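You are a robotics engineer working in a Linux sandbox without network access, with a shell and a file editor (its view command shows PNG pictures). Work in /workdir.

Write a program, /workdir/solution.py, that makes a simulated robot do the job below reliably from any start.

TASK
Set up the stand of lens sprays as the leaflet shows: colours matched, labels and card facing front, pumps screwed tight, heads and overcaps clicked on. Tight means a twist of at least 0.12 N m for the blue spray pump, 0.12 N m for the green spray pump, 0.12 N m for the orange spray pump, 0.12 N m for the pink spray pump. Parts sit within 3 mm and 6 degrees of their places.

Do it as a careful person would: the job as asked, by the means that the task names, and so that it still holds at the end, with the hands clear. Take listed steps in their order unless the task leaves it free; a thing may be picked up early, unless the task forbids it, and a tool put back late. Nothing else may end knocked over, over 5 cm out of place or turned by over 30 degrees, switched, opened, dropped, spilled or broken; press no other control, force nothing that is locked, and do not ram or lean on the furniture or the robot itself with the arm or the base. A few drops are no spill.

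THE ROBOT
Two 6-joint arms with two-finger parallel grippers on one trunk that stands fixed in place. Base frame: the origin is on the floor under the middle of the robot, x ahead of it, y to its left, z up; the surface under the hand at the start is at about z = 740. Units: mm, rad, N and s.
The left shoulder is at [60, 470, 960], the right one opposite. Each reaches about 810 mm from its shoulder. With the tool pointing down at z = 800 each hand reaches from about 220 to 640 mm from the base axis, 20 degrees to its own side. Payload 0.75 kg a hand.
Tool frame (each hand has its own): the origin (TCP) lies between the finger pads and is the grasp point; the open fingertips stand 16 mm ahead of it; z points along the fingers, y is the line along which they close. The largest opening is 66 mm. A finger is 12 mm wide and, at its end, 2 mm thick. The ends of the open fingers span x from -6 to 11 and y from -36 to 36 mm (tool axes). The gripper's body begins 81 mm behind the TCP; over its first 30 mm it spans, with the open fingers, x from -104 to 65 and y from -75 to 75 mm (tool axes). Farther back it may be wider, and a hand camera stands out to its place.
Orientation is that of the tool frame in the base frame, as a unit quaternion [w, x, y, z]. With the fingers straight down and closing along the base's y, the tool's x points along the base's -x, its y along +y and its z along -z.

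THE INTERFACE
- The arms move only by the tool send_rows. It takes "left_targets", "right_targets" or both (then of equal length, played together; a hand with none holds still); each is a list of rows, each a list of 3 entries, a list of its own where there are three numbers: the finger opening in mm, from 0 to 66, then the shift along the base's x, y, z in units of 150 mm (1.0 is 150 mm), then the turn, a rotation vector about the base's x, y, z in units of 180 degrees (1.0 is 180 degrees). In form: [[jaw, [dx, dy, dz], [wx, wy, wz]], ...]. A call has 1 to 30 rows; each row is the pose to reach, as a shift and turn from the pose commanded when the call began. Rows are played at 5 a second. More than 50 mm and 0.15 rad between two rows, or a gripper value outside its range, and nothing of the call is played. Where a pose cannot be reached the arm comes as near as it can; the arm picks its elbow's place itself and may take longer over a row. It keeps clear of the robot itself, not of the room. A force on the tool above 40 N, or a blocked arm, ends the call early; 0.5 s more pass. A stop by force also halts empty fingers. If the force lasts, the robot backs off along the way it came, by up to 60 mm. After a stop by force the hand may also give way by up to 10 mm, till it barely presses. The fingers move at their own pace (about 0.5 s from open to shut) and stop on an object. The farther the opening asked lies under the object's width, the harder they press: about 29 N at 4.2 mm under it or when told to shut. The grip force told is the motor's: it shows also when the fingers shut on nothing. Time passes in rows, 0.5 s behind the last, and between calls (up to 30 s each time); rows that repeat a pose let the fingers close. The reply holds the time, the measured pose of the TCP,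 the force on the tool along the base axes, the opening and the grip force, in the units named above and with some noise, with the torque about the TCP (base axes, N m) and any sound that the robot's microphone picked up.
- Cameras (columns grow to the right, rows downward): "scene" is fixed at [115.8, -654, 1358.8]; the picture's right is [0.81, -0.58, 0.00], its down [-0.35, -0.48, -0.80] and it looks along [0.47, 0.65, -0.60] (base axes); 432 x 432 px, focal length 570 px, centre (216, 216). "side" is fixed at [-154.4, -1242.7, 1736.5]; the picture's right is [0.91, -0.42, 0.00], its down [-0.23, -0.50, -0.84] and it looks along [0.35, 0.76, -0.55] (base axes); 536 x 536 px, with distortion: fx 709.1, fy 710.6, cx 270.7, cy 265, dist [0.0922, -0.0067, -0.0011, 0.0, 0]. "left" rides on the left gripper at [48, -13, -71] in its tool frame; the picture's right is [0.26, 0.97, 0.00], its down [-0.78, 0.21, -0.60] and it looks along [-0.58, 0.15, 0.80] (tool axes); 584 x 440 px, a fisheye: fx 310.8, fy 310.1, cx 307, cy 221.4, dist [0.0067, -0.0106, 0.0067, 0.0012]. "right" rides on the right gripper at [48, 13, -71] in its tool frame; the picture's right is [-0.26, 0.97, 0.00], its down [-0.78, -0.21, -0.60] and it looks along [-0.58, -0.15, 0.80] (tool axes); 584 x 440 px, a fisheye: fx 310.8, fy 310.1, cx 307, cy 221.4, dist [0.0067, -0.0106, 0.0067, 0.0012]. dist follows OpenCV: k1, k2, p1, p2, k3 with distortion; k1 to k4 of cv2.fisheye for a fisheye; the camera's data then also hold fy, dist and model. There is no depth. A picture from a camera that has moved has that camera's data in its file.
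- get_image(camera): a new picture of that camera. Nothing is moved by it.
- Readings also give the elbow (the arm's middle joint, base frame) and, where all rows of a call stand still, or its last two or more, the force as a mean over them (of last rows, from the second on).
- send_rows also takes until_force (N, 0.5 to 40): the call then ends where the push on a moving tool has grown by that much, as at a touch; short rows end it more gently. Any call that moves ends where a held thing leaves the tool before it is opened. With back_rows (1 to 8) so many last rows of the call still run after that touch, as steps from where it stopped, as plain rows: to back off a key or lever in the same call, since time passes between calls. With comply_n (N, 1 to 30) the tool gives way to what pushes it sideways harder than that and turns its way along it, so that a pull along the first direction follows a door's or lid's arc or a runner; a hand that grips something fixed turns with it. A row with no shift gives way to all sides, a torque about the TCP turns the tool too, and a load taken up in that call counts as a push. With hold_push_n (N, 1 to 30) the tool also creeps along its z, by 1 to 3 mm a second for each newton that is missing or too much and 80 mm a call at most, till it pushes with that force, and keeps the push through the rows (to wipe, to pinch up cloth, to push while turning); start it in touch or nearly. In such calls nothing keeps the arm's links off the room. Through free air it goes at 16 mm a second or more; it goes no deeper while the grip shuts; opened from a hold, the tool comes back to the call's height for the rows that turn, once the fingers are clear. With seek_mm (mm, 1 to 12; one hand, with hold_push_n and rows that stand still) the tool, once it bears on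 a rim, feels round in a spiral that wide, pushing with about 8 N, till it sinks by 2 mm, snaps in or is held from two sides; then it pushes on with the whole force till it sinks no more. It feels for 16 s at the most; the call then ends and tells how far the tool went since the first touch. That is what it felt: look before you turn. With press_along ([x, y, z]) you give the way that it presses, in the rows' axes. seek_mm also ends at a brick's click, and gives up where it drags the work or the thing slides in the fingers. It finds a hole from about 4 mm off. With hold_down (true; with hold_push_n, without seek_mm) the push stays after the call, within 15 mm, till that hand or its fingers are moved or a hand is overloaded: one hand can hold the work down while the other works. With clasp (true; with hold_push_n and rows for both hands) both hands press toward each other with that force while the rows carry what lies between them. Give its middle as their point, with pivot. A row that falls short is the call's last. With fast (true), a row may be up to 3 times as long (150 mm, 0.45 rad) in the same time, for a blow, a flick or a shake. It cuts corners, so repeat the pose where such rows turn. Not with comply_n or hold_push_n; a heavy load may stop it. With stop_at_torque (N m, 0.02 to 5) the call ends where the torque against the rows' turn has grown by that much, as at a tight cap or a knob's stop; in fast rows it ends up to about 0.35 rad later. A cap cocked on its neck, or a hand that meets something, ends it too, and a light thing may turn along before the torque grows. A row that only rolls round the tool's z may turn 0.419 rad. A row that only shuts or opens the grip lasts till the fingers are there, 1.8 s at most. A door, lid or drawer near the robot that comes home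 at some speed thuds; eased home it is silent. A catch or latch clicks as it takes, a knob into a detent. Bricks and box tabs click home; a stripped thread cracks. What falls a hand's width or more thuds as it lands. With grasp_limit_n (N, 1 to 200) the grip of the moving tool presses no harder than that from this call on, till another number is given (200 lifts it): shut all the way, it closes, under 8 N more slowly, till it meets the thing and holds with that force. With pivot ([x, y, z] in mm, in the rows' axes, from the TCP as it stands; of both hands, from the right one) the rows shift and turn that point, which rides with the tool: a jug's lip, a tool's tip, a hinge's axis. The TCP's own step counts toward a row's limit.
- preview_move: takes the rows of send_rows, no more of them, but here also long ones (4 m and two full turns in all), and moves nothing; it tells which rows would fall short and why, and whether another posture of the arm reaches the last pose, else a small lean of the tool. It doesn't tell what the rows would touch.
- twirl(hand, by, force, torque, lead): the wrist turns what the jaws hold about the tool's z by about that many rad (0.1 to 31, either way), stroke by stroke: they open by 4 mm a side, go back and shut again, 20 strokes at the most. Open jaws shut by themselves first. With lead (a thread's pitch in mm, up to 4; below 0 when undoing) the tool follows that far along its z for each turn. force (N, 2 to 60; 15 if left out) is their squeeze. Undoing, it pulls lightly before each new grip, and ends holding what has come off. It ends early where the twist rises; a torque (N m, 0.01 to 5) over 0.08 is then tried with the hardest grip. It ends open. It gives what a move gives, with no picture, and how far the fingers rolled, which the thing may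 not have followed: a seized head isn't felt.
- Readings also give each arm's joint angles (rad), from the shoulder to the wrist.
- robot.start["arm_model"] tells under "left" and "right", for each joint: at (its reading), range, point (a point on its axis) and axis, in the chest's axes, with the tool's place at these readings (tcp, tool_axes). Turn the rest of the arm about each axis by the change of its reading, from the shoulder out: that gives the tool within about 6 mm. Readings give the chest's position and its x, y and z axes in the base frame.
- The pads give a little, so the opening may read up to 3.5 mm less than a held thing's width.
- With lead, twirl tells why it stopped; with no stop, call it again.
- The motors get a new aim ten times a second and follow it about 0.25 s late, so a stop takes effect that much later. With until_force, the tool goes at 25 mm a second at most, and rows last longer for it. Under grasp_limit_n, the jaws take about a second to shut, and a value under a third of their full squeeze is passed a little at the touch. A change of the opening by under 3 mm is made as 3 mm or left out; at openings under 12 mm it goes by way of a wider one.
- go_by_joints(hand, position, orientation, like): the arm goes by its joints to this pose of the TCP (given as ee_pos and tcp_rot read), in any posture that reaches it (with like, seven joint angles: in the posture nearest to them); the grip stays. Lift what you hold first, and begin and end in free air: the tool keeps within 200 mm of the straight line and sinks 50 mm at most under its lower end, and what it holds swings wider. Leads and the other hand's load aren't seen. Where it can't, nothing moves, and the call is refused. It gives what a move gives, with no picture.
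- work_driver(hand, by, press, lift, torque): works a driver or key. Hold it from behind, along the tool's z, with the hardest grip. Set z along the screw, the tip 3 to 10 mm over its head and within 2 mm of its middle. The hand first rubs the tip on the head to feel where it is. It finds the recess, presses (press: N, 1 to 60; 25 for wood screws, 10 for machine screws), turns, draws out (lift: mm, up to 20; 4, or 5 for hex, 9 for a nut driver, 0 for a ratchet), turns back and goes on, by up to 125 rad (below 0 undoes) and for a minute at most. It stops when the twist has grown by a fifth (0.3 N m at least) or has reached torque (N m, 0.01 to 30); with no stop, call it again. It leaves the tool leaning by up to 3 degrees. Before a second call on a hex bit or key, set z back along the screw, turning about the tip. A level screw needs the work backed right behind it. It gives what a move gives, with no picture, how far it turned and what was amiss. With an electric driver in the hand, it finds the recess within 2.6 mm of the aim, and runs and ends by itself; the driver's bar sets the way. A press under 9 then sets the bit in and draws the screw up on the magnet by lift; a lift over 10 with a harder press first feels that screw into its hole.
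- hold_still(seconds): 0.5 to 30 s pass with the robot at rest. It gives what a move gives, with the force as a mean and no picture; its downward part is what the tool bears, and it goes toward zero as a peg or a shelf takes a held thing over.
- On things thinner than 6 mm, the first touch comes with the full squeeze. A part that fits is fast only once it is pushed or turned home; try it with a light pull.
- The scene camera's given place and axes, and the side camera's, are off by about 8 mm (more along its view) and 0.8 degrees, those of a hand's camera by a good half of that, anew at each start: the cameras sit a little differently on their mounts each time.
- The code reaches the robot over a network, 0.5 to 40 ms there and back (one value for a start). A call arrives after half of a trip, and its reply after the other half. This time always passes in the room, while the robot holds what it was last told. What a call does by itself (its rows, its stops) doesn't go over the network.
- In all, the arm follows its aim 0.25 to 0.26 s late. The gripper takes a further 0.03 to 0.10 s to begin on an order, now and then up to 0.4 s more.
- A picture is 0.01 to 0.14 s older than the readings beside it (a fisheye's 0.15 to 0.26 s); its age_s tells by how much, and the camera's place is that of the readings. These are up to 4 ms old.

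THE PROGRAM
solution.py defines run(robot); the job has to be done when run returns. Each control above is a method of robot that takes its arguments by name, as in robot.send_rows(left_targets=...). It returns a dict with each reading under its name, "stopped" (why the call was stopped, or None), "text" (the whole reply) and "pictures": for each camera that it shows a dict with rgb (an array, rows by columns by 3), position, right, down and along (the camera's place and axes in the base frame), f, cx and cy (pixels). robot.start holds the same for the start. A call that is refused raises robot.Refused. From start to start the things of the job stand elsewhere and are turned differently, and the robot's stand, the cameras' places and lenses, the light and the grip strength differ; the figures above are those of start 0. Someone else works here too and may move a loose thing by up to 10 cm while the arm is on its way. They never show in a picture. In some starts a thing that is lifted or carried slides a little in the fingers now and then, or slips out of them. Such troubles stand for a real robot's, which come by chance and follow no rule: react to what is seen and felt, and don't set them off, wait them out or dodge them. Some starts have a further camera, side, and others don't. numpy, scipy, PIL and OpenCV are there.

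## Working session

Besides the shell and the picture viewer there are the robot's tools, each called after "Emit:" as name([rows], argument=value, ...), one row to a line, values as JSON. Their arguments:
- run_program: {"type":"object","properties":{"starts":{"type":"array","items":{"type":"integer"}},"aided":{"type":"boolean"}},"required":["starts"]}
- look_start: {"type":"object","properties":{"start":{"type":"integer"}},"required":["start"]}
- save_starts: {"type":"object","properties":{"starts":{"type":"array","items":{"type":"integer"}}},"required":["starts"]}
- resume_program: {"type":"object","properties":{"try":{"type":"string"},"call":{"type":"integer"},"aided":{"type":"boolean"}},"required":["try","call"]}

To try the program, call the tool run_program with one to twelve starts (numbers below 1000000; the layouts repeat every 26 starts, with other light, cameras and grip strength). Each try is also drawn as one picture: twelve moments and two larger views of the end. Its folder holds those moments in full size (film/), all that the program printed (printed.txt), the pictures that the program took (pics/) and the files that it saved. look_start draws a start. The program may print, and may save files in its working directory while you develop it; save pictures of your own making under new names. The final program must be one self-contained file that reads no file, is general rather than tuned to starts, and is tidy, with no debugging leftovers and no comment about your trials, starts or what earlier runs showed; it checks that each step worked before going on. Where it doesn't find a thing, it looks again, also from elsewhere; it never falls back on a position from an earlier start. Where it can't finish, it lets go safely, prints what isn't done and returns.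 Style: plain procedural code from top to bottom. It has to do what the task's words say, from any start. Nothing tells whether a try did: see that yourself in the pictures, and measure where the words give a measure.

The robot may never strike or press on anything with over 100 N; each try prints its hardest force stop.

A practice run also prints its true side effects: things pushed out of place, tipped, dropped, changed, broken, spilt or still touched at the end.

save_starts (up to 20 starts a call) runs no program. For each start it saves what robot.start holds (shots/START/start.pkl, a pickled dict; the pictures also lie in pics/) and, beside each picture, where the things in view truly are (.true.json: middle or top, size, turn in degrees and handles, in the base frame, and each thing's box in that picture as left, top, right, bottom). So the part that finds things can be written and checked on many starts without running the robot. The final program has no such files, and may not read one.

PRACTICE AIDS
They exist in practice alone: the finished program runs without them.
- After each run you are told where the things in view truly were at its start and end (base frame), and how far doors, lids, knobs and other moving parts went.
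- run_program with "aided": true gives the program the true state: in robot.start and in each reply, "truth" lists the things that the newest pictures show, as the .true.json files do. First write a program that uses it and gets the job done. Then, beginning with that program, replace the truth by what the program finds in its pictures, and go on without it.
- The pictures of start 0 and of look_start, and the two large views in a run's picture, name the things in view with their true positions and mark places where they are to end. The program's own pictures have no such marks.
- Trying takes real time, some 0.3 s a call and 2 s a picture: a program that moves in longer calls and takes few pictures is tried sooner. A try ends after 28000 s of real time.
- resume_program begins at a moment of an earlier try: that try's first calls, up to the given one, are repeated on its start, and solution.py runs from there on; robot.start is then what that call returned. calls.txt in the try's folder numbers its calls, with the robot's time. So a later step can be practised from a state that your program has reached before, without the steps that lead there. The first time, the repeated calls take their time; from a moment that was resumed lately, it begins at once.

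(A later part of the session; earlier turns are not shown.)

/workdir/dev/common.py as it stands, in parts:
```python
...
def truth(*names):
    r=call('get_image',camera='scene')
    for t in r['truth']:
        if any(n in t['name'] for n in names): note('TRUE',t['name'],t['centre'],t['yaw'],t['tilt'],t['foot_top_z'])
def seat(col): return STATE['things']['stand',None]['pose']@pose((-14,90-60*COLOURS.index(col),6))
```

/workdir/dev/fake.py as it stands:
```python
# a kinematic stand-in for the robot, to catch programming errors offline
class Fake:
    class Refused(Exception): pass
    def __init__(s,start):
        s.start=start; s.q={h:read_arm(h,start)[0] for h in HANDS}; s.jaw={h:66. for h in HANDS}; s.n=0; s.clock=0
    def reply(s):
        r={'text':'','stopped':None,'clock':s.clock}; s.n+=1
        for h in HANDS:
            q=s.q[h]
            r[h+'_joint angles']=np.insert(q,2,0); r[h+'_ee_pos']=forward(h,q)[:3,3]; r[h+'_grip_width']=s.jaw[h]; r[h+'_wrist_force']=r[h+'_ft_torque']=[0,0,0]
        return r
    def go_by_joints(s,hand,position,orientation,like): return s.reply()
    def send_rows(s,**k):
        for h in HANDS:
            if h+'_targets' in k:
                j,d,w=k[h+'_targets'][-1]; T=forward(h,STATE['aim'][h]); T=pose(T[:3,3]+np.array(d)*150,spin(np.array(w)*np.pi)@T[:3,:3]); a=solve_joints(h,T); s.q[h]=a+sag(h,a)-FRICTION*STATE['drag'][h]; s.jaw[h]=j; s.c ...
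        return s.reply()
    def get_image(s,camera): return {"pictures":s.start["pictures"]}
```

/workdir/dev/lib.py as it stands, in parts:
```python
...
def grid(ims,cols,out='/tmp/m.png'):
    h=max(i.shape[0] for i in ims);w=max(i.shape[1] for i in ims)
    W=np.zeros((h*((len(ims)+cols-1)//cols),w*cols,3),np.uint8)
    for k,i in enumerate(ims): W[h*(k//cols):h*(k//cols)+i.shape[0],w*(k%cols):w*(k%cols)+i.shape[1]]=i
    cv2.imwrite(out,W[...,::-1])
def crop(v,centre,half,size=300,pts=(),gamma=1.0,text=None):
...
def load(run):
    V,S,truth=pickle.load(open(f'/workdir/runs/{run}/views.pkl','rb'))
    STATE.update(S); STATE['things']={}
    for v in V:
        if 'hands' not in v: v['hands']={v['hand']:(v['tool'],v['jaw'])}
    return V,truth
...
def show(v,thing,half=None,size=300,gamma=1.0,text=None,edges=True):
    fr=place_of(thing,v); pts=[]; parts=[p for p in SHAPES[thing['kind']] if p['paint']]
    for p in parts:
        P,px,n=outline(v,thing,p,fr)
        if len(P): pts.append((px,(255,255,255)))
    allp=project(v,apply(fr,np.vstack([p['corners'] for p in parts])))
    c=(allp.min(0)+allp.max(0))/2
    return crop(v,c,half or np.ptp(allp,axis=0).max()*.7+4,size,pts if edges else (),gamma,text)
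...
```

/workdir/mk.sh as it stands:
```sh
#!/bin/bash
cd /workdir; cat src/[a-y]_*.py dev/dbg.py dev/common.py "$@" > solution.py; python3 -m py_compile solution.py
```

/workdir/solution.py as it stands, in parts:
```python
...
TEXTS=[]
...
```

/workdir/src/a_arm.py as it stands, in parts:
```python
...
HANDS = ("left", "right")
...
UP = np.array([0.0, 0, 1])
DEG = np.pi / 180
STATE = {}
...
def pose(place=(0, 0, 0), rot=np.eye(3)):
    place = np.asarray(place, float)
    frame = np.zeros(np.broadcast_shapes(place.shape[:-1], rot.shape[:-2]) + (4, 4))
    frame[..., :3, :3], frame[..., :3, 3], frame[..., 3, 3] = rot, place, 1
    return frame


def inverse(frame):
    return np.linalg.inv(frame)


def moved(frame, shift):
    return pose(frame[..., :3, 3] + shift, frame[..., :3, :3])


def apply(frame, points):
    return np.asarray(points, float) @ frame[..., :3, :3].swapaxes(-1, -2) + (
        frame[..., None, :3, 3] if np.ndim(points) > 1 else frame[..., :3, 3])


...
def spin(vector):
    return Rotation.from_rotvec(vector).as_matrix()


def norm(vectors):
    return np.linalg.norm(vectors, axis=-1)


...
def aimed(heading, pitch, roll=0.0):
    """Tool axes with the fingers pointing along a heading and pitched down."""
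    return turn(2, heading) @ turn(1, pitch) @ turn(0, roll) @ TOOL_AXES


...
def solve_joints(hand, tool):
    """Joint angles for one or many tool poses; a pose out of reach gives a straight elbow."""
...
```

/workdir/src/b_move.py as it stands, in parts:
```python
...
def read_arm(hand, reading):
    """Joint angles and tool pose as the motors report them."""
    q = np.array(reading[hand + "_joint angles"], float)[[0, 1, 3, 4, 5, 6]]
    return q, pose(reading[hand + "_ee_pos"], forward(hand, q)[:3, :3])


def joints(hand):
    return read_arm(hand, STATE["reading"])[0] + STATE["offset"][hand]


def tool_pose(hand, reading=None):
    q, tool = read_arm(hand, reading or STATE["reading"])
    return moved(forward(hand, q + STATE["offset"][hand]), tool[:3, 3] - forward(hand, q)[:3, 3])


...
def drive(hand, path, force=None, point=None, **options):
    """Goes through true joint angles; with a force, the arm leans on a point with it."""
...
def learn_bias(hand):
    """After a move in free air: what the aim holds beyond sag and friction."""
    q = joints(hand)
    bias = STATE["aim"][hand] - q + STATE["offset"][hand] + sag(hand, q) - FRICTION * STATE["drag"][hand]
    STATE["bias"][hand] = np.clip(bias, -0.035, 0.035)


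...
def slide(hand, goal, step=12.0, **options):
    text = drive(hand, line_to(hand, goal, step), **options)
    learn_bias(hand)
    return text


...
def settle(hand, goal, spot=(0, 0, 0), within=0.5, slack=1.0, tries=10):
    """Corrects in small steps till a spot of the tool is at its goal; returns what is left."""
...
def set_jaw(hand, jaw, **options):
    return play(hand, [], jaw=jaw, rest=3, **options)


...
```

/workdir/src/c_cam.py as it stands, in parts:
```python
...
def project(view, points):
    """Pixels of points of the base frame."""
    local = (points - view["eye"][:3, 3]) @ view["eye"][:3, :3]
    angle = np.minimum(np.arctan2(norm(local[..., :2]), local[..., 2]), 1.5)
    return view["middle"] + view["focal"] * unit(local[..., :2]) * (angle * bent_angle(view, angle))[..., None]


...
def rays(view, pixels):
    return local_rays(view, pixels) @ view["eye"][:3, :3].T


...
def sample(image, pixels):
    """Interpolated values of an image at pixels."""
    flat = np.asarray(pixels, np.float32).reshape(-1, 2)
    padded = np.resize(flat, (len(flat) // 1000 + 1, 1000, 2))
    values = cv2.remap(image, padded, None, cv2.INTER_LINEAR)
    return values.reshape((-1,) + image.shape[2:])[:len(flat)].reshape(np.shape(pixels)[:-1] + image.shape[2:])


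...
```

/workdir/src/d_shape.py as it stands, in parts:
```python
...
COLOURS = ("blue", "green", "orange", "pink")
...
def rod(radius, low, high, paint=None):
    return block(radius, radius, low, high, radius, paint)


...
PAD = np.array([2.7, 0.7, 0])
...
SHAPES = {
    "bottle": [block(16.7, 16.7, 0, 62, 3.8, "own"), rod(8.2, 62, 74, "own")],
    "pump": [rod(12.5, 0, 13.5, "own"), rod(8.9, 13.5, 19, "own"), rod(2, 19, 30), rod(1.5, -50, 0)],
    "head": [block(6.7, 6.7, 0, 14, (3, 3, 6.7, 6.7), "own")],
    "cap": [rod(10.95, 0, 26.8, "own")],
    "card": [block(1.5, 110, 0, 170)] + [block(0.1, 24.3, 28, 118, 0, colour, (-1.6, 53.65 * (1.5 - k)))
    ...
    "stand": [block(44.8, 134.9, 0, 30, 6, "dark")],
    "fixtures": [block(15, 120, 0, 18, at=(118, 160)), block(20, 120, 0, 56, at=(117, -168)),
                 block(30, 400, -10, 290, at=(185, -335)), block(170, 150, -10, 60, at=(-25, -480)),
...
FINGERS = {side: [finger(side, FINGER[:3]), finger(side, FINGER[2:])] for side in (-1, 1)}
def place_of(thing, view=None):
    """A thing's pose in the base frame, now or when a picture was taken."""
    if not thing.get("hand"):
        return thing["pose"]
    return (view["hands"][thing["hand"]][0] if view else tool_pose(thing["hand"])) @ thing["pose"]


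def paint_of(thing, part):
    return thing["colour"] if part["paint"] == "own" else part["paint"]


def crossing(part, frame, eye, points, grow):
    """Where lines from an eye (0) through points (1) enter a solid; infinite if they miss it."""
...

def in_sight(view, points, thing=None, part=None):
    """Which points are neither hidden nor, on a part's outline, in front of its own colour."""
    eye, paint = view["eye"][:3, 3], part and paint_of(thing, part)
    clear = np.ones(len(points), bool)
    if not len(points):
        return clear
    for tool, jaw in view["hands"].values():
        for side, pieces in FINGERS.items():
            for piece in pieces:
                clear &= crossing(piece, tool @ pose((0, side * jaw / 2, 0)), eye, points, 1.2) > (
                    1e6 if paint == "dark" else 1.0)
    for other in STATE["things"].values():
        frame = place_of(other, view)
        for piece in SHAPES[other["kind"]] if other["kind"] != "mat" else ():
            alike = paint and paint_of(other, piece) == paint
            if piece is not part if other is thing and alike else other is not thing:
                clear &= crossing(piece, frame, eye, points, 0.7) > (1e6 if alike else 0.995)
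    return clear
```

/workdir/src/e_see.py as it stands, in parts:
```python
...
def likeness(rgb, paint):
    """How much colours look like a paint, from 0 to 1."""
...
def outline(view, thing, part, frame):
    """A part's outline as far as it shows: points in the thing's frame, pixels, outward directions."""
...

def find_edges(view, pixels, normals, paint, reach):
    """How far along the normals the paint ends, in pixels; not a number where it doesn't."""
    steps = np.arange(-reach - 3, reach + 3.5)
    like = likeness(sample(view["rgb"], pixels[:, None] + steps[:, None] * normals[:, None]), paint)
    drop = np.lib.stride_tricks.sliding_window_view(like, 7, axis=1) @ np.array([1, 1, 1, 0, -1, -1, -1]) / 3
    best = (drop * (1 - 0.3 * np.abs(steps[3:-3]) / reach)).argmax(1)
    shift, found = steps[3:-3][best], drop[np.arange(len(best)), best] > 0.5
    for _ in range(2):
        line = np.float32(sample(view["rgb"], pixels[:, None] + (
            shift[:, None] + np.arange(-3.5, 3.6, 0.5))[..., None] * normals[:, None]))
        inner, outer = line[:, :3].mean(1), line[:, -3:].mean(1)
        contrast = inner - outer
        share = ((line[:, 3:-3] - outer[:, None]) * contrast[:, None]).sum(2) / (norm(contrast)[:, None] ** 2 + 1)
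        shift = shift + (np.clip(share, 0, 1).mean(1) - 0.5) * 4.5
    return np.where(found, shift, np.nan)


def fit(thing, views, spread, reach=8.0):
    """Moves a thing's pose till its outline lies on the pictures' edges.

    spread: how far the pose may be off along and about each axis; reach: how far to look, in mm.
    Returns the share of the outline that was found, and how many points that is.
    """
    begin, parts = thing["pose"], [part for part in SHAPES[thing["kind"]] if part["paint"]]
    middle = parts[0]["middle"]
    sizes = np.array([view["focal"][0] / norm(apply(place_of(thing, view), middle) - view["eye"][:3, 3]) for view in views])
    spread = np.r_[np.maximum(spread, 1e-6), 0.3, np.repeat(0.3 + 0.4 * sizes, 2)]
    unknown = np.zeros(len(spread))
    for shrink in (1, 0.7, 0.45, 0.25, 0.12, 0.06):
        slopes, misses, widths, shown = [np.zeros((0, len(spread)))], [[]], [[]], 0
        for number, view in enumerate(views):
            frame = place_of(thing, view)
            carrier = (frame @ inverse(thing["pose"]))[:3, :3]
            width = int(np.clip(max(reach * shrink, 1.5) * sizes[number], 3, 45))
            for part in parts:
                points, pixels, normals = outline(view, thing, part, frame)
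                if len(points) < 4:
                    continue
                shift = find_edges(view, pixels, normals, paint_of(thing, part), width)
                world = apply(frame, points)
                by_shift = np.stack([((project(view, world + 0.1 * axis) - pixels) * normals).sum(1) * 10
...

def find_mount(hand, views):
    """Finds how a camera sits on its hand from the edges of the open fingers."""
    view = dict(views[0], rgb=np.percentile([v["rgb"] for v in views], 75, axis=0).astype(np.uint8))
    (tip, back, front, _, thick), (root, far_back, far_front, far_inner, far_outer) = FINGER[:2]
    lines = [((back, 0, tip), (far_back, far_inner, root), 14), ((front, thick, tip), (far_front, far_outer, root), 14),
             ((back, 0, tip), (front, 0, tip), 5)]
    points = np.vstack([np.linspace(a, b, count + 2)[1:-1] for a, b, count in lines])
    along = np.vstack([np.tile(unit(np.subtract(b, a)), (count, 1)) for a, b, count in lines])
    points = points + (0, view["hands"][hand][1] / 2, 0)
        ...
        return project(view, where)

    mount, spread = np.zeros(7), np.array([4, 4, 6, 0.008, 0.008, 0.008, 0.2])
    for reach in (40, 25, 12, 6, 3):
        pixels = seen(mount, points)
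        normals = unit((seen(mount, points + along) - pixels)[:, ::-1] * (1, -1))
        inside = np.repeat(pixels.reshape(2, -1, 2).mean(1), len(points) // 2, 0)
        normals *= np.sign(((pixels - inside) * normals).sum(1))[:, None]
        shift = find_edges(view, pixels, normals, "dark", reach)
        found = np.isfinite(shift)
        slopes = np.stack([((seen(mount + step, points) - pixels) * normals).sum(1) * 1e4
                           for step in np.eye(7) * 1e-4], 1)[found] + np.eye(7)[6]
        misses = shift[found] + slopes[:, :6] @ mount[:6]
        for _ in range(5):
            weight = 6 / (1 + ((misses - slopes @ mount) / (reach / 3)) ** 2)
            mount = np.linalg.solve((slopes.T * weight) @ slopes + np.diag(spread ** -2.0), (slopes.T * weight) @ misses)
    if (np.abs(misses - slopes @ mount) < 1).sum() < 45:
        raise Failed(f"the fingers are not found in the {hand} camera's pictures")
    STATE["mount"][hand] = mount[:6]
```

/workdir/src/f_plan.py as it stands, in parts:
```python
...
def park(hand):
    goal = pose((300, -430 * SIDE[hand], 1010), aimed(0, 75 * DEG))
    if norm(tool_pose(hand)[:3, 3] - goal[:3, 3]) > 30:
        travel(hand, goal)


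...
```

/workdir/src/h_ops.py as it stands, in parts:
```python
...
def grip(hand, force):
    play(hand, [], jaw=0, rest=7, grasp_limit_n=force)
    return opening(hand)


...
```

```bash
cd /workdir && sed -i 's/90-60\*COLOURS.index(col),6))/90-60*COLOURS.index(col),10))/' dev/common.py dev/plantest.py && cat > dev/dbg.py <<'E'
import pickle, time, copy, base64, zlib
np.set_printoptions(precision=2, suppress=True, linewidth=170)
VIEWS=[]; TEXTS=[]; MARKS={}; BASE=[0]
_look=look
def look(hand):
    v=_look(hand); v['things']=copy.deepcopy(STATE['things']); VIEWS.append(v); return v
def snapshot():
    s={k:v for k,v in STATE.items() if k not in('robot','dbg','views')}; s['reading']={k:v for k,v in s['reading'].items() if k!='pictures'}
    return copy.deepcopy(s)
def mark(name):
    MARKS[name]=(BASE[0]+len(TEXTS),snapshot()); print('MARK',name,MARKS[name][0])
def dump():
    pickle.dump((VIEWS,snapshot(),STATE['robot'].start.get('truth')),open('views.pkl','wb'))
    pickle.dump(TEXTS,open('texts.pkl','wb')); mark('end'); pickle.dump(MARKS,open('marks.pkl','wb'))
def note(*a):
    print('%4d'%len(VIEWS),*[str(x).replace('np.float64','').replace('np.int64','') if not isinstance(x,float) else round(x,2) for x in a])
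_call=call
def call(name,**k):
    r=_call(name,**k); TEXTS.append((name,r['text']))
    extra=[l for l in r['text'].split('\n') if not l.startswith(('clock','left_','right_','chest','left joints','right joints'))]
    if extra and name!='get_image' and name!='go_by_joints': note('  SAID',' | '.join(extra)[:200])
    return r
def restore(robot):
    n,s=pickle.loads(zlib.decompress(base64.b64decode(SAVED))); STATE.update(s); STATE['robot']=robot; BASE[0]=n
    return STATE['things']
E
cat > dev/save.py <<'E'
import pickle,sys,base64,zlib,os
run,name=sys.argv[1:3]
if os.path.exists(f'runs/{run}/marks.pkl'): m=pickle.load(open(f'runs/{run}/marks.pkl','rb'))[name]
else:
    s=pickle.load(open(f'runs/{run}/views.pkl','rb'))[1]; s['reading'].pop('pictures',None); s['reading'].pop('truth',None); m=(int(name),s)
open('dev/saved.py','w').write('SAVED=%r\n'%base64.b64encode(zlib.compress(pickle.dumps(m))))
print('call',m[0])
E
python3 dev/save.py 008_start2 137
cat > dev/e6.py <<'E'
def run(robot):
  try:
    th=restore(robot); col='orange'; h='right'
    b,u=th['bottle',col],th['pump',col]
    park('left')
    u['pose']=pose(u['pose'][:3,3]); vs=[look(h)]
    note(fit(u,vs,[3,3,3,0,0,0]),u['pose'][:3,3]); note(fit(b,vs,[3,3,3,0,0,.03]),b['pose'][:3,3])
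    c=u['pose'][:3,3].copy()
    def at(a,c):
        R=aimed(a*DEG,60*DEG); return pose(c+7.5*UP-R@(PAD+(0,0,10)),R)
    set_jaw(h,36)
    slide(h,moved(at(90,c),25*UP),pace=10); slide(h,moved(at(100,c),3*UP),pace=8)
    for stroke in range(9):
        note('settle',settle(h,at(100,c),PAD+(0,0,10),within=.8))
        F=10
        note('grip',F,grip(h,F),STATE['reading'][h+'_gripper_force'])
        for a in range(100,-20,-20):
            drive(h,[solve_joints(h,at(x,c)) for x in (a-10,a-20)],force=-2*UP,point=c,pace=12)
            T=tool_pose(h); r=STATE['reading']; M=np.array(r[h+'_ft_torque'])
            note('  ',a-20,apply(T,PAD+(0,0,10))-c-7.5*UP,'tz %.3f'%(M@T[:3,2]),M,r[h+'_wrist_force'],'lag6 %.2f'%((STATE['aim'][h]-read_arm(h,r)[0])[5]/DEG))
        truth(col+' spray p')
        drive(h,[joints(h)]); set_jaw(h,34)
        v=look(h); note(fit(u,[v],[1,1,2,0,0,0]),u['pose'][:3,3]); c[2]=u['pose'][2,3]
        mark('s%d'%stroke)
        drive(h,[solve_joints(h,at(x,c)) for x in range(-10,101,10)],pace=25); learn_bias(h)
  finally: dump()
E
./mk.sh dev/saved.py dev/e6.py
```

```text
call 137
```

Emit:
resume_program(try="008_start2", call=137, aided=true)

```text
start 2: the program crashed; ended at 258 s after 57 calls; force stops 0; side effects: sp bottle orange is still touched; sp pump orange is still touched; picture: runs/009_start2/film.png
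truly, at the start (base frame, mm): blue atomiser bottle middle [365.0, 283.0, 786.0], turned 0.0 degrees; green atomiser bottle middle [292.0, 37.0, 786.0], turned -28.0 degrees; orange atomiser bottle middle [311.0, 121.0, 786.0], turned 6.0 degrees; pink atomiser bottle middle [482.0, 304.0, 786.0], turned 22.0 degrees; header card middle [590.0, 180.0, 835.0], turned -90.0 degrees; blue spray pump middle [588.0, -115.0, 795.0], turned -90.0 degrees; blue spray head middle [443.0, -235.0, 756.0], turned -90.0 degrees; blue overcap middle [383.0, -170.0, 762.0], turned -90.0 degrees; green spray pump middle [588.0, -235.0, 795.0], turned -90.0 degrees; green spray head middle [503.0, -235.0, 756.0], turned -90.0 degrees; green overcap middle [337.0, -186.0, 760.0], turned 117.0 degrees; orange spray pump middle [588.0, -55.0, 795.0], turned -90.0 degrees; orange spray head middle [458.0, -179.0, 756.0], turned 2.0 degrees; orange overcap middle [383.0, -235.0, 762.0], turned -90.0 degrees; pink spray pump middle [588.0, -175.0, 795.0], turned -90.0 degrees; pink spray head middle [503.0, -170.0, 756.0], turned -90.0 degrees
truly, at the end (base frame, mm): blue atomiser bottle middle [365.0, 283.0, 786.0], turned 0.0 degrees; green atomiser bottle middle [292.0, 37.0, 786.0], turned -28.0 degrees; orange atomiser bottle middle [460.0, -11.0, 796.0], turned -90.0 degrees; pink atomiser bottle middle [482.0, 304.0, 786.0], turned 22.0 degrees; header card middle [588.0, 180.0, 835.0], turned -90.0 degrees; blue spray pump middle [588.0, -115.0, 795.0], turned -90.0 degrees; blue spray head middle [443.0, -235.0, 756.0], turned -90.0 degrees; blue overcap middle [383.0, -170.0, 762.0], turned -90.0 degrees; green spray pump middle [588.0, -235.0, 795.0], turned -90.0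 degrees; green spray head middle [503.0, -235.0, 756.0], turned -90.0 degrees; green overcap middle [336.0, -187.0, 760.0], turned -153.0 degrees; orange spray pump middle [460.0, -11.0, 815.0], turned -26.0 degrees; orange spray head middle [458.0, -179.0, 756.0], turned 2.0 degrees; orange overcap middle [383.0, -235.0, 762.0], turned -90.0 degrees; pink spray pump middle [588.0, -175.0, 795.0], turned -90.0 degrees; pink spray head middle [503.0, -170.0, 756.0], turned -90.0 degrees
15]
   2 grip 10 24.0 9.6
   2    80 [-0.33 -0.14 -1.09] tz 0.058 [-0.05  0.25  0.07] [9.8, 7.1, 0.4] lag6 0.18
   2    60 [ 0.11  0.01 -1.29] tz 0.034 [-0.09  0.25  0.06] [7.3, 8.0, 0.6] lag6 -0.16
   2    40 [ 0.19 -0.19 -1.19] tz 0.005 [ 0.25 -0.12  0.06] [-2.9, -4.5, 2.8] lag6 0.23
   2    20 [ 0.38 -0.39 -1.32] tz 0.032 [ 0.23 -0.03  0.08] [-3.8, -7.7, 3.6] lag6 0.73
   2    0 [ 0.42 -0.62 -1.56] tz -0.002 [ 0.22 -0.01  0.13] [-5.0, -7.7, 2.9] lag6 -0.12
   2    -20 [ 0.94 -1.01 -1.77] tz 0.043 [ 0.22 -0.16  0.1 ] [-6.3, -11.4, 1.0] lag6 0.21
   2 TRUE orange spray pump [459.0, -11.0, 816.0] 83.0 0 [776.0, 856.0]
   3 ((0.3684210526315789), (14)) [460.16  -7.15 822.45]
MARK s1 174
   3 settle [0.58 0.37 0.3 ]
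   3 grip 10 24.5 8.2
   3    80 [ 0.34  0.56 -0.44] tz 0.008 [-0.01  0.14  0.07] [8.3, 6.5, 1.1] lag6 0.49
   3    60 [ 0.7   0.48 -0.34] tz -0.072 [-0.15  0.16  0.12] [8.0, 8.0, 0.5] lag6 0.49
   3    40 [ 1.35  0.35 -0.27] tz 0.075 [ 0.25 -0.01  0.02] [-5.8, -7.6, 5.0] lag6 0.38
   3    20 [ 1.53 -0.15 -0.28] tz 0.034 [0.24 0.04 0.1 ] [-6.4, -9.1, 4.0] lag6 0.15
   3    0 [ 1.73 -0.26 -0.4 ] tz 0.034 [0.29 0.05 0.13] [-5.1, -8.9, 3.8] lag6 0.33
   3    -20 [ 1.68 -0.96 -0.41] tz -0.021 [ 0.19 -0.06  0.14] [-6.6, -11.4, 3.9] lag6 0.30
   3 TRUE orange spray pump [459.0, -11.0, 815.0] -32.0 0 [775.0, 855.0]
   4 ((0.37142857142857144), (13)) [460.39  -6.41 820.96]
MARK s2 187
   4 settle [0.15 0.38 0.87]
   4 grip 10 33.8 9.3
   4    80 [-0.04 -0.88 -3.17] tz -0.125 [0.04 0.25 0.29] [10.2, 9.1, -2.7] lag6 1.47
   4   SAID stopped in row 4 (right hand): the held thing left the tool; the commanded pose is now the measured one
MARK end 194
Traceback (most recent call last):
  File "solution.py", line 1150, in run
    drive(h,[solve_joints(h,at(x,c)) for x in (a-10,a-20)],force=-2*UP,point=c,pace=12)
    ~~~~~^^^^^^^^^^^^^^^^^^^^^^^^^^^^^^^^^^^^^^^^^^^^^^^^^^^^^^^^^^^^^^^^^^^^^^^^^^^^^^
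  File "solution.py", line 233, in drive
    return play(hand, aims, **options)
  File "solution.py", line 205, in play
    raise Failed(f"the {hand} arm was stopped: {reply['stopped'] or 'out of reach'}")
<run_path>.Failed: the right arm was stopped: stopped in row 4 (right hand): the held thing left the tool; the commanded pose is now the measured one
```

```bash
cd /workdir && head -14 runs/009_start2/printed.txt; python3 - <<'E'
import pickle
T=pickle.load(open('runs/009_start2/texts.pkl','rb'))
for n,t in T:
    if 'mean' in t: last=t
print(last)
E
cat > /tmp/a.py <<'E'
exec(open('dev/lib.py').read())
V,tr=load('009_start2')
ims=[]
for i,v in enumerate(V):
    STATE['things']=th=v['things']; u=th['pump','orange']
    ims.append(show(v,u,80,440,.8,str(i)))
grid(ims,4)
E
python3 /tmp/a.py
```

```text
   1 ((0.84375), (27)) [460.56  -7.13 827.94]
   1 ((1.0), (40)) [460.45 -10.17 761.17]
   1 settle [ 0.32 -0.19  0.61]
   1 grip 10 24.5 9.6
   1    80 [-0.31 -0.21 -1.11] tz -0.000 [-0.06  0.15  0.08] [10.2, 8.6, 0.3] lag6 0.38
   1    60 [-0.15 -0.49 -1.03] tz 0.053 [-0.05  0.21  0.03] [9.1, 9.5, 0.2] lag6 0.20
   1    40 [ 0.14 -0.33 -1.04] tz 0.057 [ 0.31 -0.11  0.03] [-4.8, -5.5, 2.9] lag6 0.27
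   1    20 [ 0.02 -0.88 -1.13] tz 0.068 [0.24 0.04 0.06] [-3.7, -4.7, 2.9] lag6 0.05
   1    0 [ 0.79 -0.83 -1.19] tz 0.061 [ 0.28 -0.03  0.09] [-4.9, -7.9, 2.9] lag6 0.19
   1    -20 [ 1.09 -1.36 -1.6 ] tz 0.007 [ 0.25 -0.11  0.15] [-6.6, -10.4, 2.2] lag6 0.08
   1 TRUE orange spray pump [459.0, -11.0, 817.0] -159.0 0 [776.0, 857.0]
   2 ((0.3076923076923077), (12)) [460.33  -6.97 824.11]
MARK s0 156
   2 settle [-0.04  0.33  0.15]
clock: 254.1
left_ee_pos: [300.0, 421.9, 1014.6]
left_tcp_rot: [0.133, -0.009, 0.991, -0.028]
left_wrist_force: [5.2, -1.5, 2.0]
left_mean force: [5.04, -1.1, 1.09]
left_ft_torque: [-0.14, -0.22, 0.0]
left_grip_width: 43.4
left_gripper_force: 0.1
left_joint angles: [0.197, -0.552, 0.0, 2.255, 0.0, 1.166, 0.215]
left_elbow: [-44.0, 491.1, 1247.1]
right_ee_pos: [460.1, -12.2, 836.7]
right_tcp_rot: [-0.153, 0.735, -0.631, -0.194]
right_wrist_force: [0.1, 2.2, 3.3]
right_mean force: [-1.45, -0.61, 2.56]
right_ft_torque: [-0.11, 0.07, 0.01]
right_grip_width: 33.8
right_gripper_force: 9.3
right_joint angles: [0.716, 0.881, 0.0, 1.004, 0.497, 1.049, -1.215]
right_elbow: [262.9, -293.1, 1105.0]
right joints allow a turn about the tool's z of: [4.189, -1.745]
chest position: [0.0, 0.1, 959.7]
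chest axes: [[1.0, 0.0, 0.0], [0.0, 1.0, 0.0], [0.0, 0.0, 1.0]]
```

View /tmp/m.png

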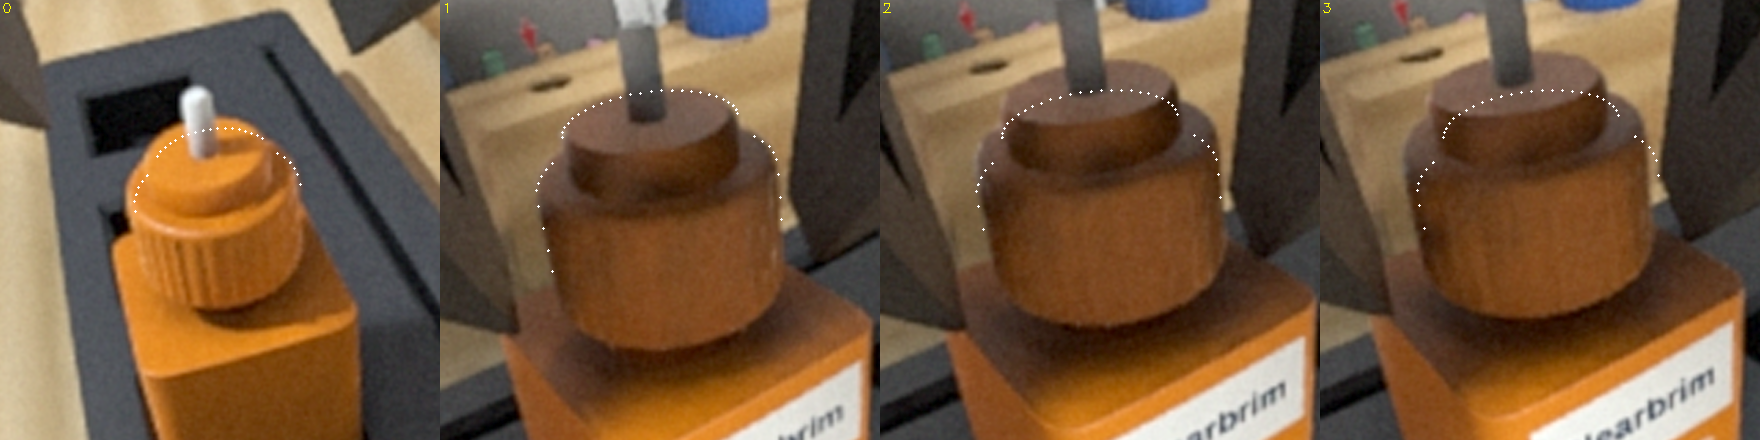

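```bash
cd /workdir && python3 -c "import matplotlib" ; cat > /tmp/a.py <<'E'
exec(open('dev/lib.py').read())
def samples(V,th_of):
    out={c:[] for c in COLOURS+('bg',)}
    rng=np.random.default_rng(0)
    for v in V:
        th=th_of(v); STATE['things']=th
        im=cv2.GaussianBlur(v['rgb'],(0,0),.8); used=np.zeros(im.shape[:2],np.uint8)
        for k,t in th.items():
            if k[0] in('fixtures','mat','stand'): continue
            fr=place_of(t,v)
            for p in SHAPES[k[0]]:
                P=apply(fr,p['corners']); px=project(v,P)
                if np.abs(px).max()>2000: continue
                m=np.zeros_like(used); cv2.fillConvexPoly(m,cv2.convexHull(px.astype(np.int32)),1); used|=cv2.dilate(m,np.ones((11,11)))
                if p['paint']!='own' or k[0]=='bottle': continue
                m=cv2.erode(m,np.ones((7,7))); yx=np.argwhere(m)
                if not len(yx): continue
                yx=yx[rng.integers(len(yx),size=min(150,len(yx)))]
                d=norm(P.mean(0)-v['eye'][:3,3])-p['radius']*.7
                ok=in_sight(v,v['eye'][:3,3]+rays(v,yx[:,::-1])*d,t)
                out[k[1]].append(im[yx[ok,0],yx[ok,1]])
        yx=np.argwhere(used==0); yx=yx[rng.integers(len(yx),size=600)]; out['bg'].append(im[yx[:,0],yx[:,1]])
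    return {k:np.vstack(x) for k,x in out.items() if x}
ims=[]
for run in ('007_start2','007_start24'):
    V,tr=load(run); th=pickle.load(open(f'runs/{run}/views.pkl','rb'))[1]['things']
    for h in HANDS:
        S=samples([v for v in V if v['hand']==h],lambda v:th)
        im=np.full((600,600,3),255,np.uint8)
        for g in np.arange(-1.5,1.6,.25):
            x=int(300+g*180); c=(0,0,0) if g==0 else (220,220,220); cv2.line(im,(x,0),(x,600),c); cv2.line(im,(0,x),(600,x),c)
        for k,col in (('bg',(120,120,120)),('blue',(0,0,255)),('green',(0,170,0)),('orange',(255,120,0)),('pink',(255,0,200))):
            s=np.log(S[k]+8.); a=s[:,0]-s[:,1]; b=s[:,2]-s[:,1]
            for x,y in zip(a,b): cv2.circle(im,(int(300+x*180),int(300-y*180)),0 if k=='bg' else 1,col,-1)
        cv2.putText(im,run+h,(3,14),0,.5,(0,0,0)); ims.append(im)
grid(ims,2)
E
python3 /tmp/a.py
```

```text
Traceback (most recent call last):
  File "<string>", line 1, in <module>
    import matplotlib
ModuleNotFoundError: No module named 'matplotlib'
```

View /tmp/m.png

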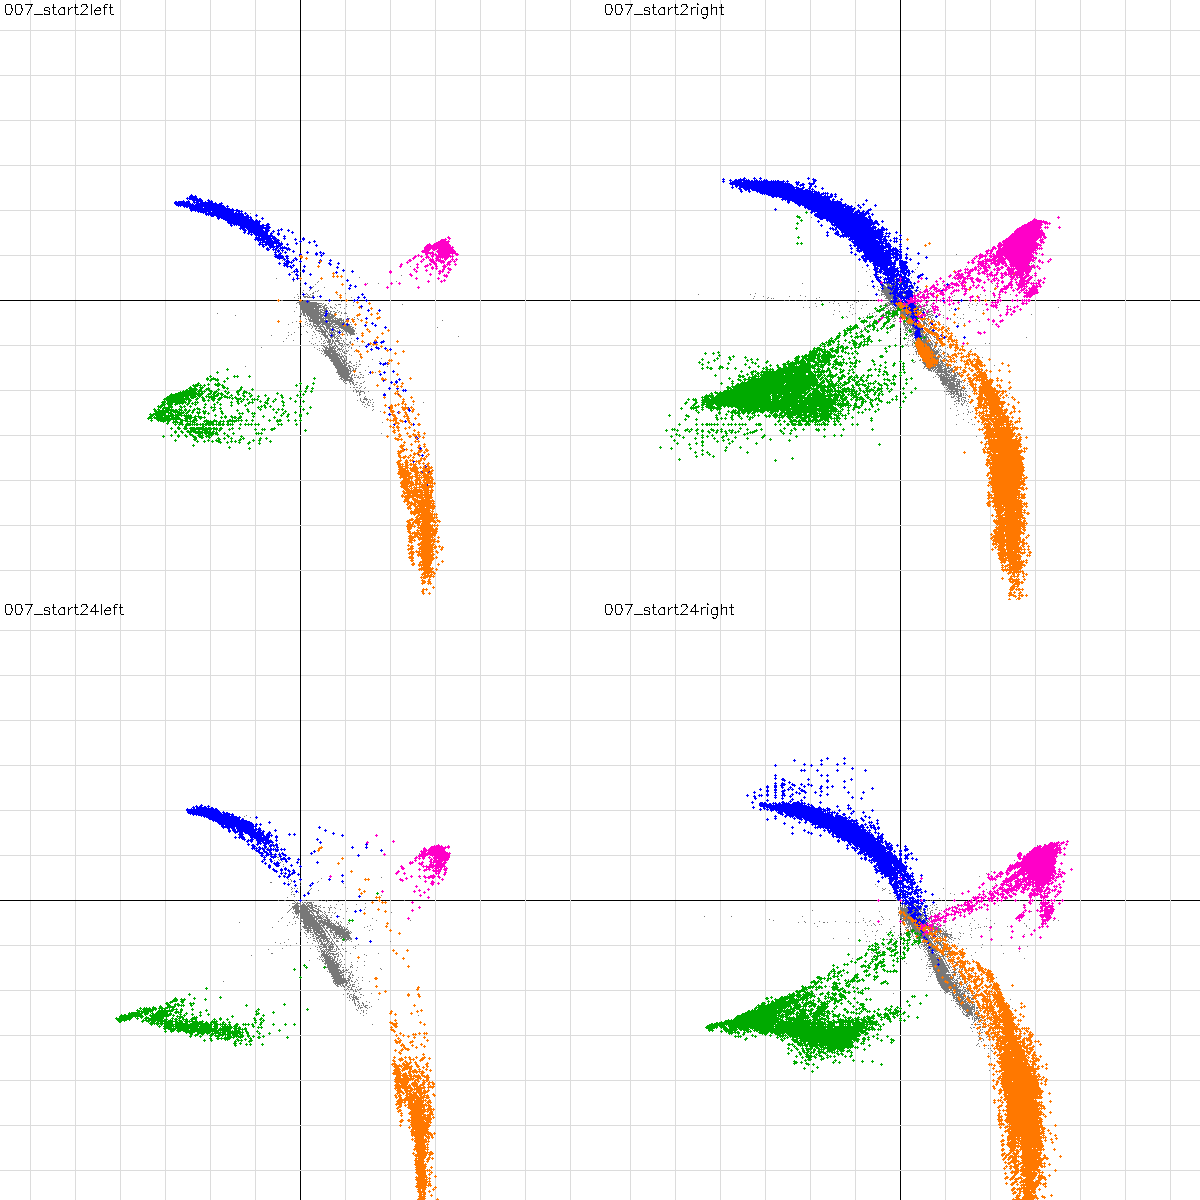

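```bash
cd /workdir && cp -r src /tmp/src_old && python3 - <<'E'
import re
s=open('src/e_see.py').read()
a=s.index('def find_edges'); b=s.index('def find_mount')
new='''def find_edges(view, pixels, normals, paint, reach):
    """The three likeliest edges along each normal: how many pixels out they lie, and their worth."""
    steps = np.arange(-reach - 4, reach + 4.5)
    spots = pixels[:, None] + steps[:, None] * normals[:, None]
    line = np.mean([sample(view["rgb"], spots + aside * normals[:, None, ::-1] * (1, -1)) for aside in (-1.2, 0, 1.2)], 0)
    windows = np.lib.stride_tricks.sliding_window_view(line, 7, axis=1)
    step = norm(windows @ np.array([0, 0.35, 0.65, 0, -0.65, -0.35, 0]))
    worth = step ** 2 / (step ** 2 + (0.1 * norm(windows.mean(-1)) + 6) ** 2)
    drop = 0 if paint is None else np.lib.stride_tricks.sliding_window_view(
        likeness(line, paint), 7, axis=1) @ np.array([1, 1, 1, 0, -1, -1, -1]) / 3
    before, peak, after = step[:, :-2], step[:, 1:-1], step[:, 2:]
    worth = (worth * np.clip(0.45 + 0.55 * drop, 0, 1))[:, 1:-1] * (peak >= before) * (peak > after)
    shifts = steps[4:-4] + np.clip(0.5 * (before - after) / np.minimum(before - 2 * peak + after, -1e-3), -0.5, 0.5)
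    best = np.argsort(-worth, axis=1)[:, :3]
    return np.take_along_axis(shifts, best, 1), np.take_along_axis(worth, best, 1)


def match_edges(slopes, shifts, worths, spread, guesses, widths):
    """The unknowns that put most outline points on an edge, and the worth of each point's edge."""
    for width in widths:
        misses = shifts - (guesses @ slopes.T)[..., None]
        pulls = worths * np.exp(-0.5 * (misses / width[:, None]) ** 2)
        chosen = pulls.argmax(2)[..., None]
        pull, miss = (np.take_along_axis(values, chosen, 2)[..., 0] for values in (pulls, misses))
        weighted = slopes.T * (0.6 * pull / width ** 2)[:, None]
        merit = 0.6 * pull.sum(1) - 0.5 * ((guesses / spread) ** 2).sum(1)
        guesses = guesses + np.linalg.solve(weighted @ slopes + np.diag(spread ** -2.0), (
            (weighted * miss[:, None]).sum(2) - guesses / spread ** 2)[..., None])[..., 0]
    return guesses[merit.argmax()], pull[merit.argmax()]


def fit(thing, views, spread, reach=8.0, loose=()):
    """Moves a thing's pose till its outline lies on the pictures' edges; returns how well it does.

    spread: how far the pose may be off along and about each axis; reach: how far to look, in mm.
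    The cameras of the loose views are less certain than the thing, and are moved to suit it.
    """
    begin, parts, middle = thing["pose"], SHAPES[thing["kind"]], SHAPES[thing["kind"]][0]["middle"]
    sizes = np.array([view["focal"][0] / norm(apply(place_of(thing, view), middle) - view["eye"][:3, 3]) for view in views])
    play_of = [2.5 if any(view is other for other in loose) else 0.1 if view["hand"] == thing.get("hand") else 0.35
               for view in views]
    spread = np.r_[np.maximum(spread, 1e-6), 0.3, np.repeat(play_of, 3)]
    unknown, chance = np.zeros(len(spread)), np.random.default_rng(0)
    for span in (reach, max(reach / 3, 1.5), 1.5):
        lines = [(np.zeros((0, len(spread))), np.zeros((0, 3)), np.zeros((0, 3)), np.zeros(0))]
        for number, view in enumerate(views):
            own = slice(7 + 3 * number, 10 + 3 * number)
            frame = moved(place_of(thing, view), unknown[own])
            carrier = (frame @ inverse(thing["pose"]))[:3, :3]
            for part in parts:
                points, pixels, normals = outline(view, thing, part, frame)
                if len(points) < 3:
                    continue
                shifts, worths = find_edges(view, pixels, normals, paint_of(thing, part),
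                                            int(np.clip(span * sizes[number], 3, 45)))
                world, slope = apply(frame, points), np.zeros((len(points), len(spread)))
                slope[:, own] = np.stack([((project(view, world + 0.1 * axis) - pixels) * normals).sum(1) * 10
                                          for axis in np.eye(3)], 1)
                slope[:, :3] = slope[:, own] @ carrier
                slope[:, 3:6] = np.cross((points - middle) @ thing["pose"][:3, :3].T, slope[:, :3])
                shifts, slope[:, 6] = shifts + (slope @ unknown)[:, None], 1
                lines.append((slope, shifts, worths, np.full(len(points), sizes[number])))
        slopes, shifts, worths, scales = (np.concatenate(column) for column in zip(*lines))
        count = int(np.clip(12000 / (len(slopes) + 1), 2, 60)) if span == reach else 1
        guesses = unknown + chance.normal(size=(count, len(spread))) * spread * (np.arange(count) > 0)[:, None] * (spread != 0.35)
        widths = [np.maximum(scales * span * share, 0.8) for share in (0.3, 0.3, 0.2, 0.12, 0.07, 0.04, 0.04, 0.04)]
        unknown, pull = match_edges(slopes, shifts, worths, spread, guesses, widths)
        rot = spin(unknown[3:6]) @ begin[:3, :3]
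        thing["pose"] = pose(apply(begin, middle) + unknown[:3] - rot @ middle, rot)
    for view, shift in zip(views, unknown[7:].reshape(-1, 3)):
        if any(view is other for other in loose):
            view["eye"] = moved(view["eye"], -shift)
            view["hands"][view["hand"]] = (moved(view["hands"][view["hand"]][0], -shift), view["hands"][view["hand"]][1])
    thing["doubt"] = np.sqrt(np.diag(np.linalg.inv((slopes.T * pull) @ slopes + np.diag(spread ** -2.0)))[:6])
    STATE["dbg"] = (unknown, len(pull))
    return pull.sum() / max(len(pull), 15)


'''
s=s[:a]+new+s[b:]
s=s.replace('''        shift = find_edges(view, pixels, normals, "dark", reach)
        found = np.isfinite(shift)
''','''        shift, worth = (values[:, 0] for values in find_edges(view, pixels, normals, "dark", reach))
        found = worth > 0.6
''')
open('src/e_see.py','w').write(s)
s=open('src/d_shape.py').read()
a=s.index('def in_sight')
s=s[:a]+'''def in_sight(view, points, thing=None, part=None):
    """Which points are hidden neither by fingers nor by things; a thing or one of its parts is left out."""
    eye, clear = view["eye"][:3, 3], np.ones(len(points), bool)
    if not len(points):
        return clear
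    reached = 1 - 1.5 / norm(points - eye)
    for tool, jaw in view["hands"].values():
        for side, pieces in FINGERS.items():
            for piece in pieces:
                clear &= crossing(piece, tool @ pose((0, side * jaw / 2, 0)), eye, points, 1.0) > 1
    for other in STATE["things"].values():
        for piece in SHAPES[other["kind"]] if other["kind"] != "mat" else ():
            if other is not thing or (part is not None and piece is not part):
                clear &= crossing(piece, place_of(other, view), eye, points, 0.4) > reached
    return clear
'''
s=s.replace('rod(8.2, 62, 74, "own")','rod(8.2, 58, 74, "own")').replace('rod(8.9, 13.5, 19, "own"), rod(2, 19, 30), rod(1.5, -50, 0)','rod(8.9, 10, 19, "own"), rod(2, 16, 30), rod(1.5, -50, 3)')
open('src/d_shape.py','w').write(s)
s=open('dev/lib.py').read()
s=s.replace("parts=[p for p in SHAPES[thing['kind']] if p['paint']]","parts=SHAPES[thing['kind']]").replace("np.vstack([p['corners'] for p in parts])","np.vstack([p['corners'] for p in parts if p['paint']])")
open('dev/lib.py','w').write(s)
E
cat > /tmp/a.py <<'E'
exec(open('dev/lib.py').read())
V,tr=load('009_start2')
ims=[]
for i,v in enumerate(V):
    STATE['things']=th=v['things']; u=th['pump','orange']; t0=time.time()
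    print(fit(u,[v],[1,1,3,0,0,0],5),u['pose'][:3,3],STATE['dbg'],u['doubt'][:3],time.time()-t0)
    ims.append(show(v,u,90,440,.8,str(i)))
V,tr=load('008_start2')
th=pickle.load(open('runs/008_start2/views.pkl','rb'))[1]['things']; STATE['things']=th
u=th['pump','orange']; T=V[30]['hands']['right'][0]; u['hand']='right'; R=T[:3,:3].T
for vs in (V[30:31],V[31:33],V[30:34]):
    u['pose']=pose((PAD+(0,0,10))-R@(9.3*UP),R); t0=time.time()
    print(fit(u,vs,[1.5,.4,1.5,.015,.05,.015],4,V[33:34]),STATE['dbg'],u['doubt']*[1,1,1,57,57,57],time.time()-t0)
for v in V[30:34]:
    fr=place_of(u,v); pts=[(outline(v,u,p,fr)[1],(0,255,255)) for p in SHAPES['pump']]
    c=project(v,apply(fr,[0,0,-10])); d=norm(apply(fr,[0,0,-10])-v['eye'][:3,3])
    ims.append(crop(v,c,310*42/d,440,pts,gamma=.8))
b=th['bottle','orange']
for vs in (V[31:33],V[31:34]):
    p=b['pose']; print(fit(b,vs,[3,3,3,0,0,.03],6),b['pose'][:3,3],b['doubt'][:3]); b['pose']=p
grid(ims,4)
E
python3 /tmp/a.py
```

```text
0.40808448510934786 [460.59  -7.69 828.17] (array([-0.79, -0.8 ,  2.51,  0.  , -0.  , -0.  ,  0.34, -0.1 , -0.1 ,  0.03]), 90) [0.35 0.72 0.68] 0.047090768814086914
0.33015088033574685 [460.59  -7.07 828.17] (array([ 0.03,  0.07,  0.23, -0.  , -0.  , -0.  , -0.1 ,  0.  ,  0.01,  0.  ]), 93) [0.51 0.4  0.46] 0.047434091567993164
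0.34594380518192575 [460.08  -7.13 827.43] (array([-0.25, -0.15,  3.32, -0.  , -0.  , -0.  , -0.06, -0.03, -0.02,  0.05]), 93) [0.5  0.4  0.44] 0.04862642288208008
0.21514586352108614 [460.57  -6.43 822.75] (array([ 0.41,  0.72,  0.3 , -0.  ,  0.  , -0.  , -0.08,  0.05,  0.09,  0.  ]), 91) [0.53 0.41 0.46] 0.04685044288635254
0.3800626822896653 (array([ 1.16,  0.47, -1.31, -0.  ,  0.  , -0.  ,  0.03, -0.03,  0.02,  0.  ]), 114) [0.26 0.14 0.48 0.49 0.46 0.71] 0.04888463020324707
0.3963909708913741 (array([ 0.63,  0.01, -0.61,  0.  , -0.04, -0.  ,  0.22, -0.06,  0.07,  0.08,  0.06, -0.07, -0.08]), 221) [0.2  0.1  0.36 0.45 0.41 0.71] 0.0963284969329834
0.38945872810579746 (array([ 0.82,  0.19, -0.92,  0.  , -0.03, -0.  ,  0.12, -0.11,  0.11, -0.04,  0.01,  0.07,  0.09,  0.12, -0.07, -0.06,  1.95,  1.15,  0.68]), 418) [0.17 0.08 0.3  0.44 0.31 0.7 ] 0.16968846321105957
0.586741037649491 [460.95  -9.94 761.76] [0.28 0.7  1.02]
0.5867410409658584 [460.95  -9.94 761.76] [0.28 0.7  1.02]
```

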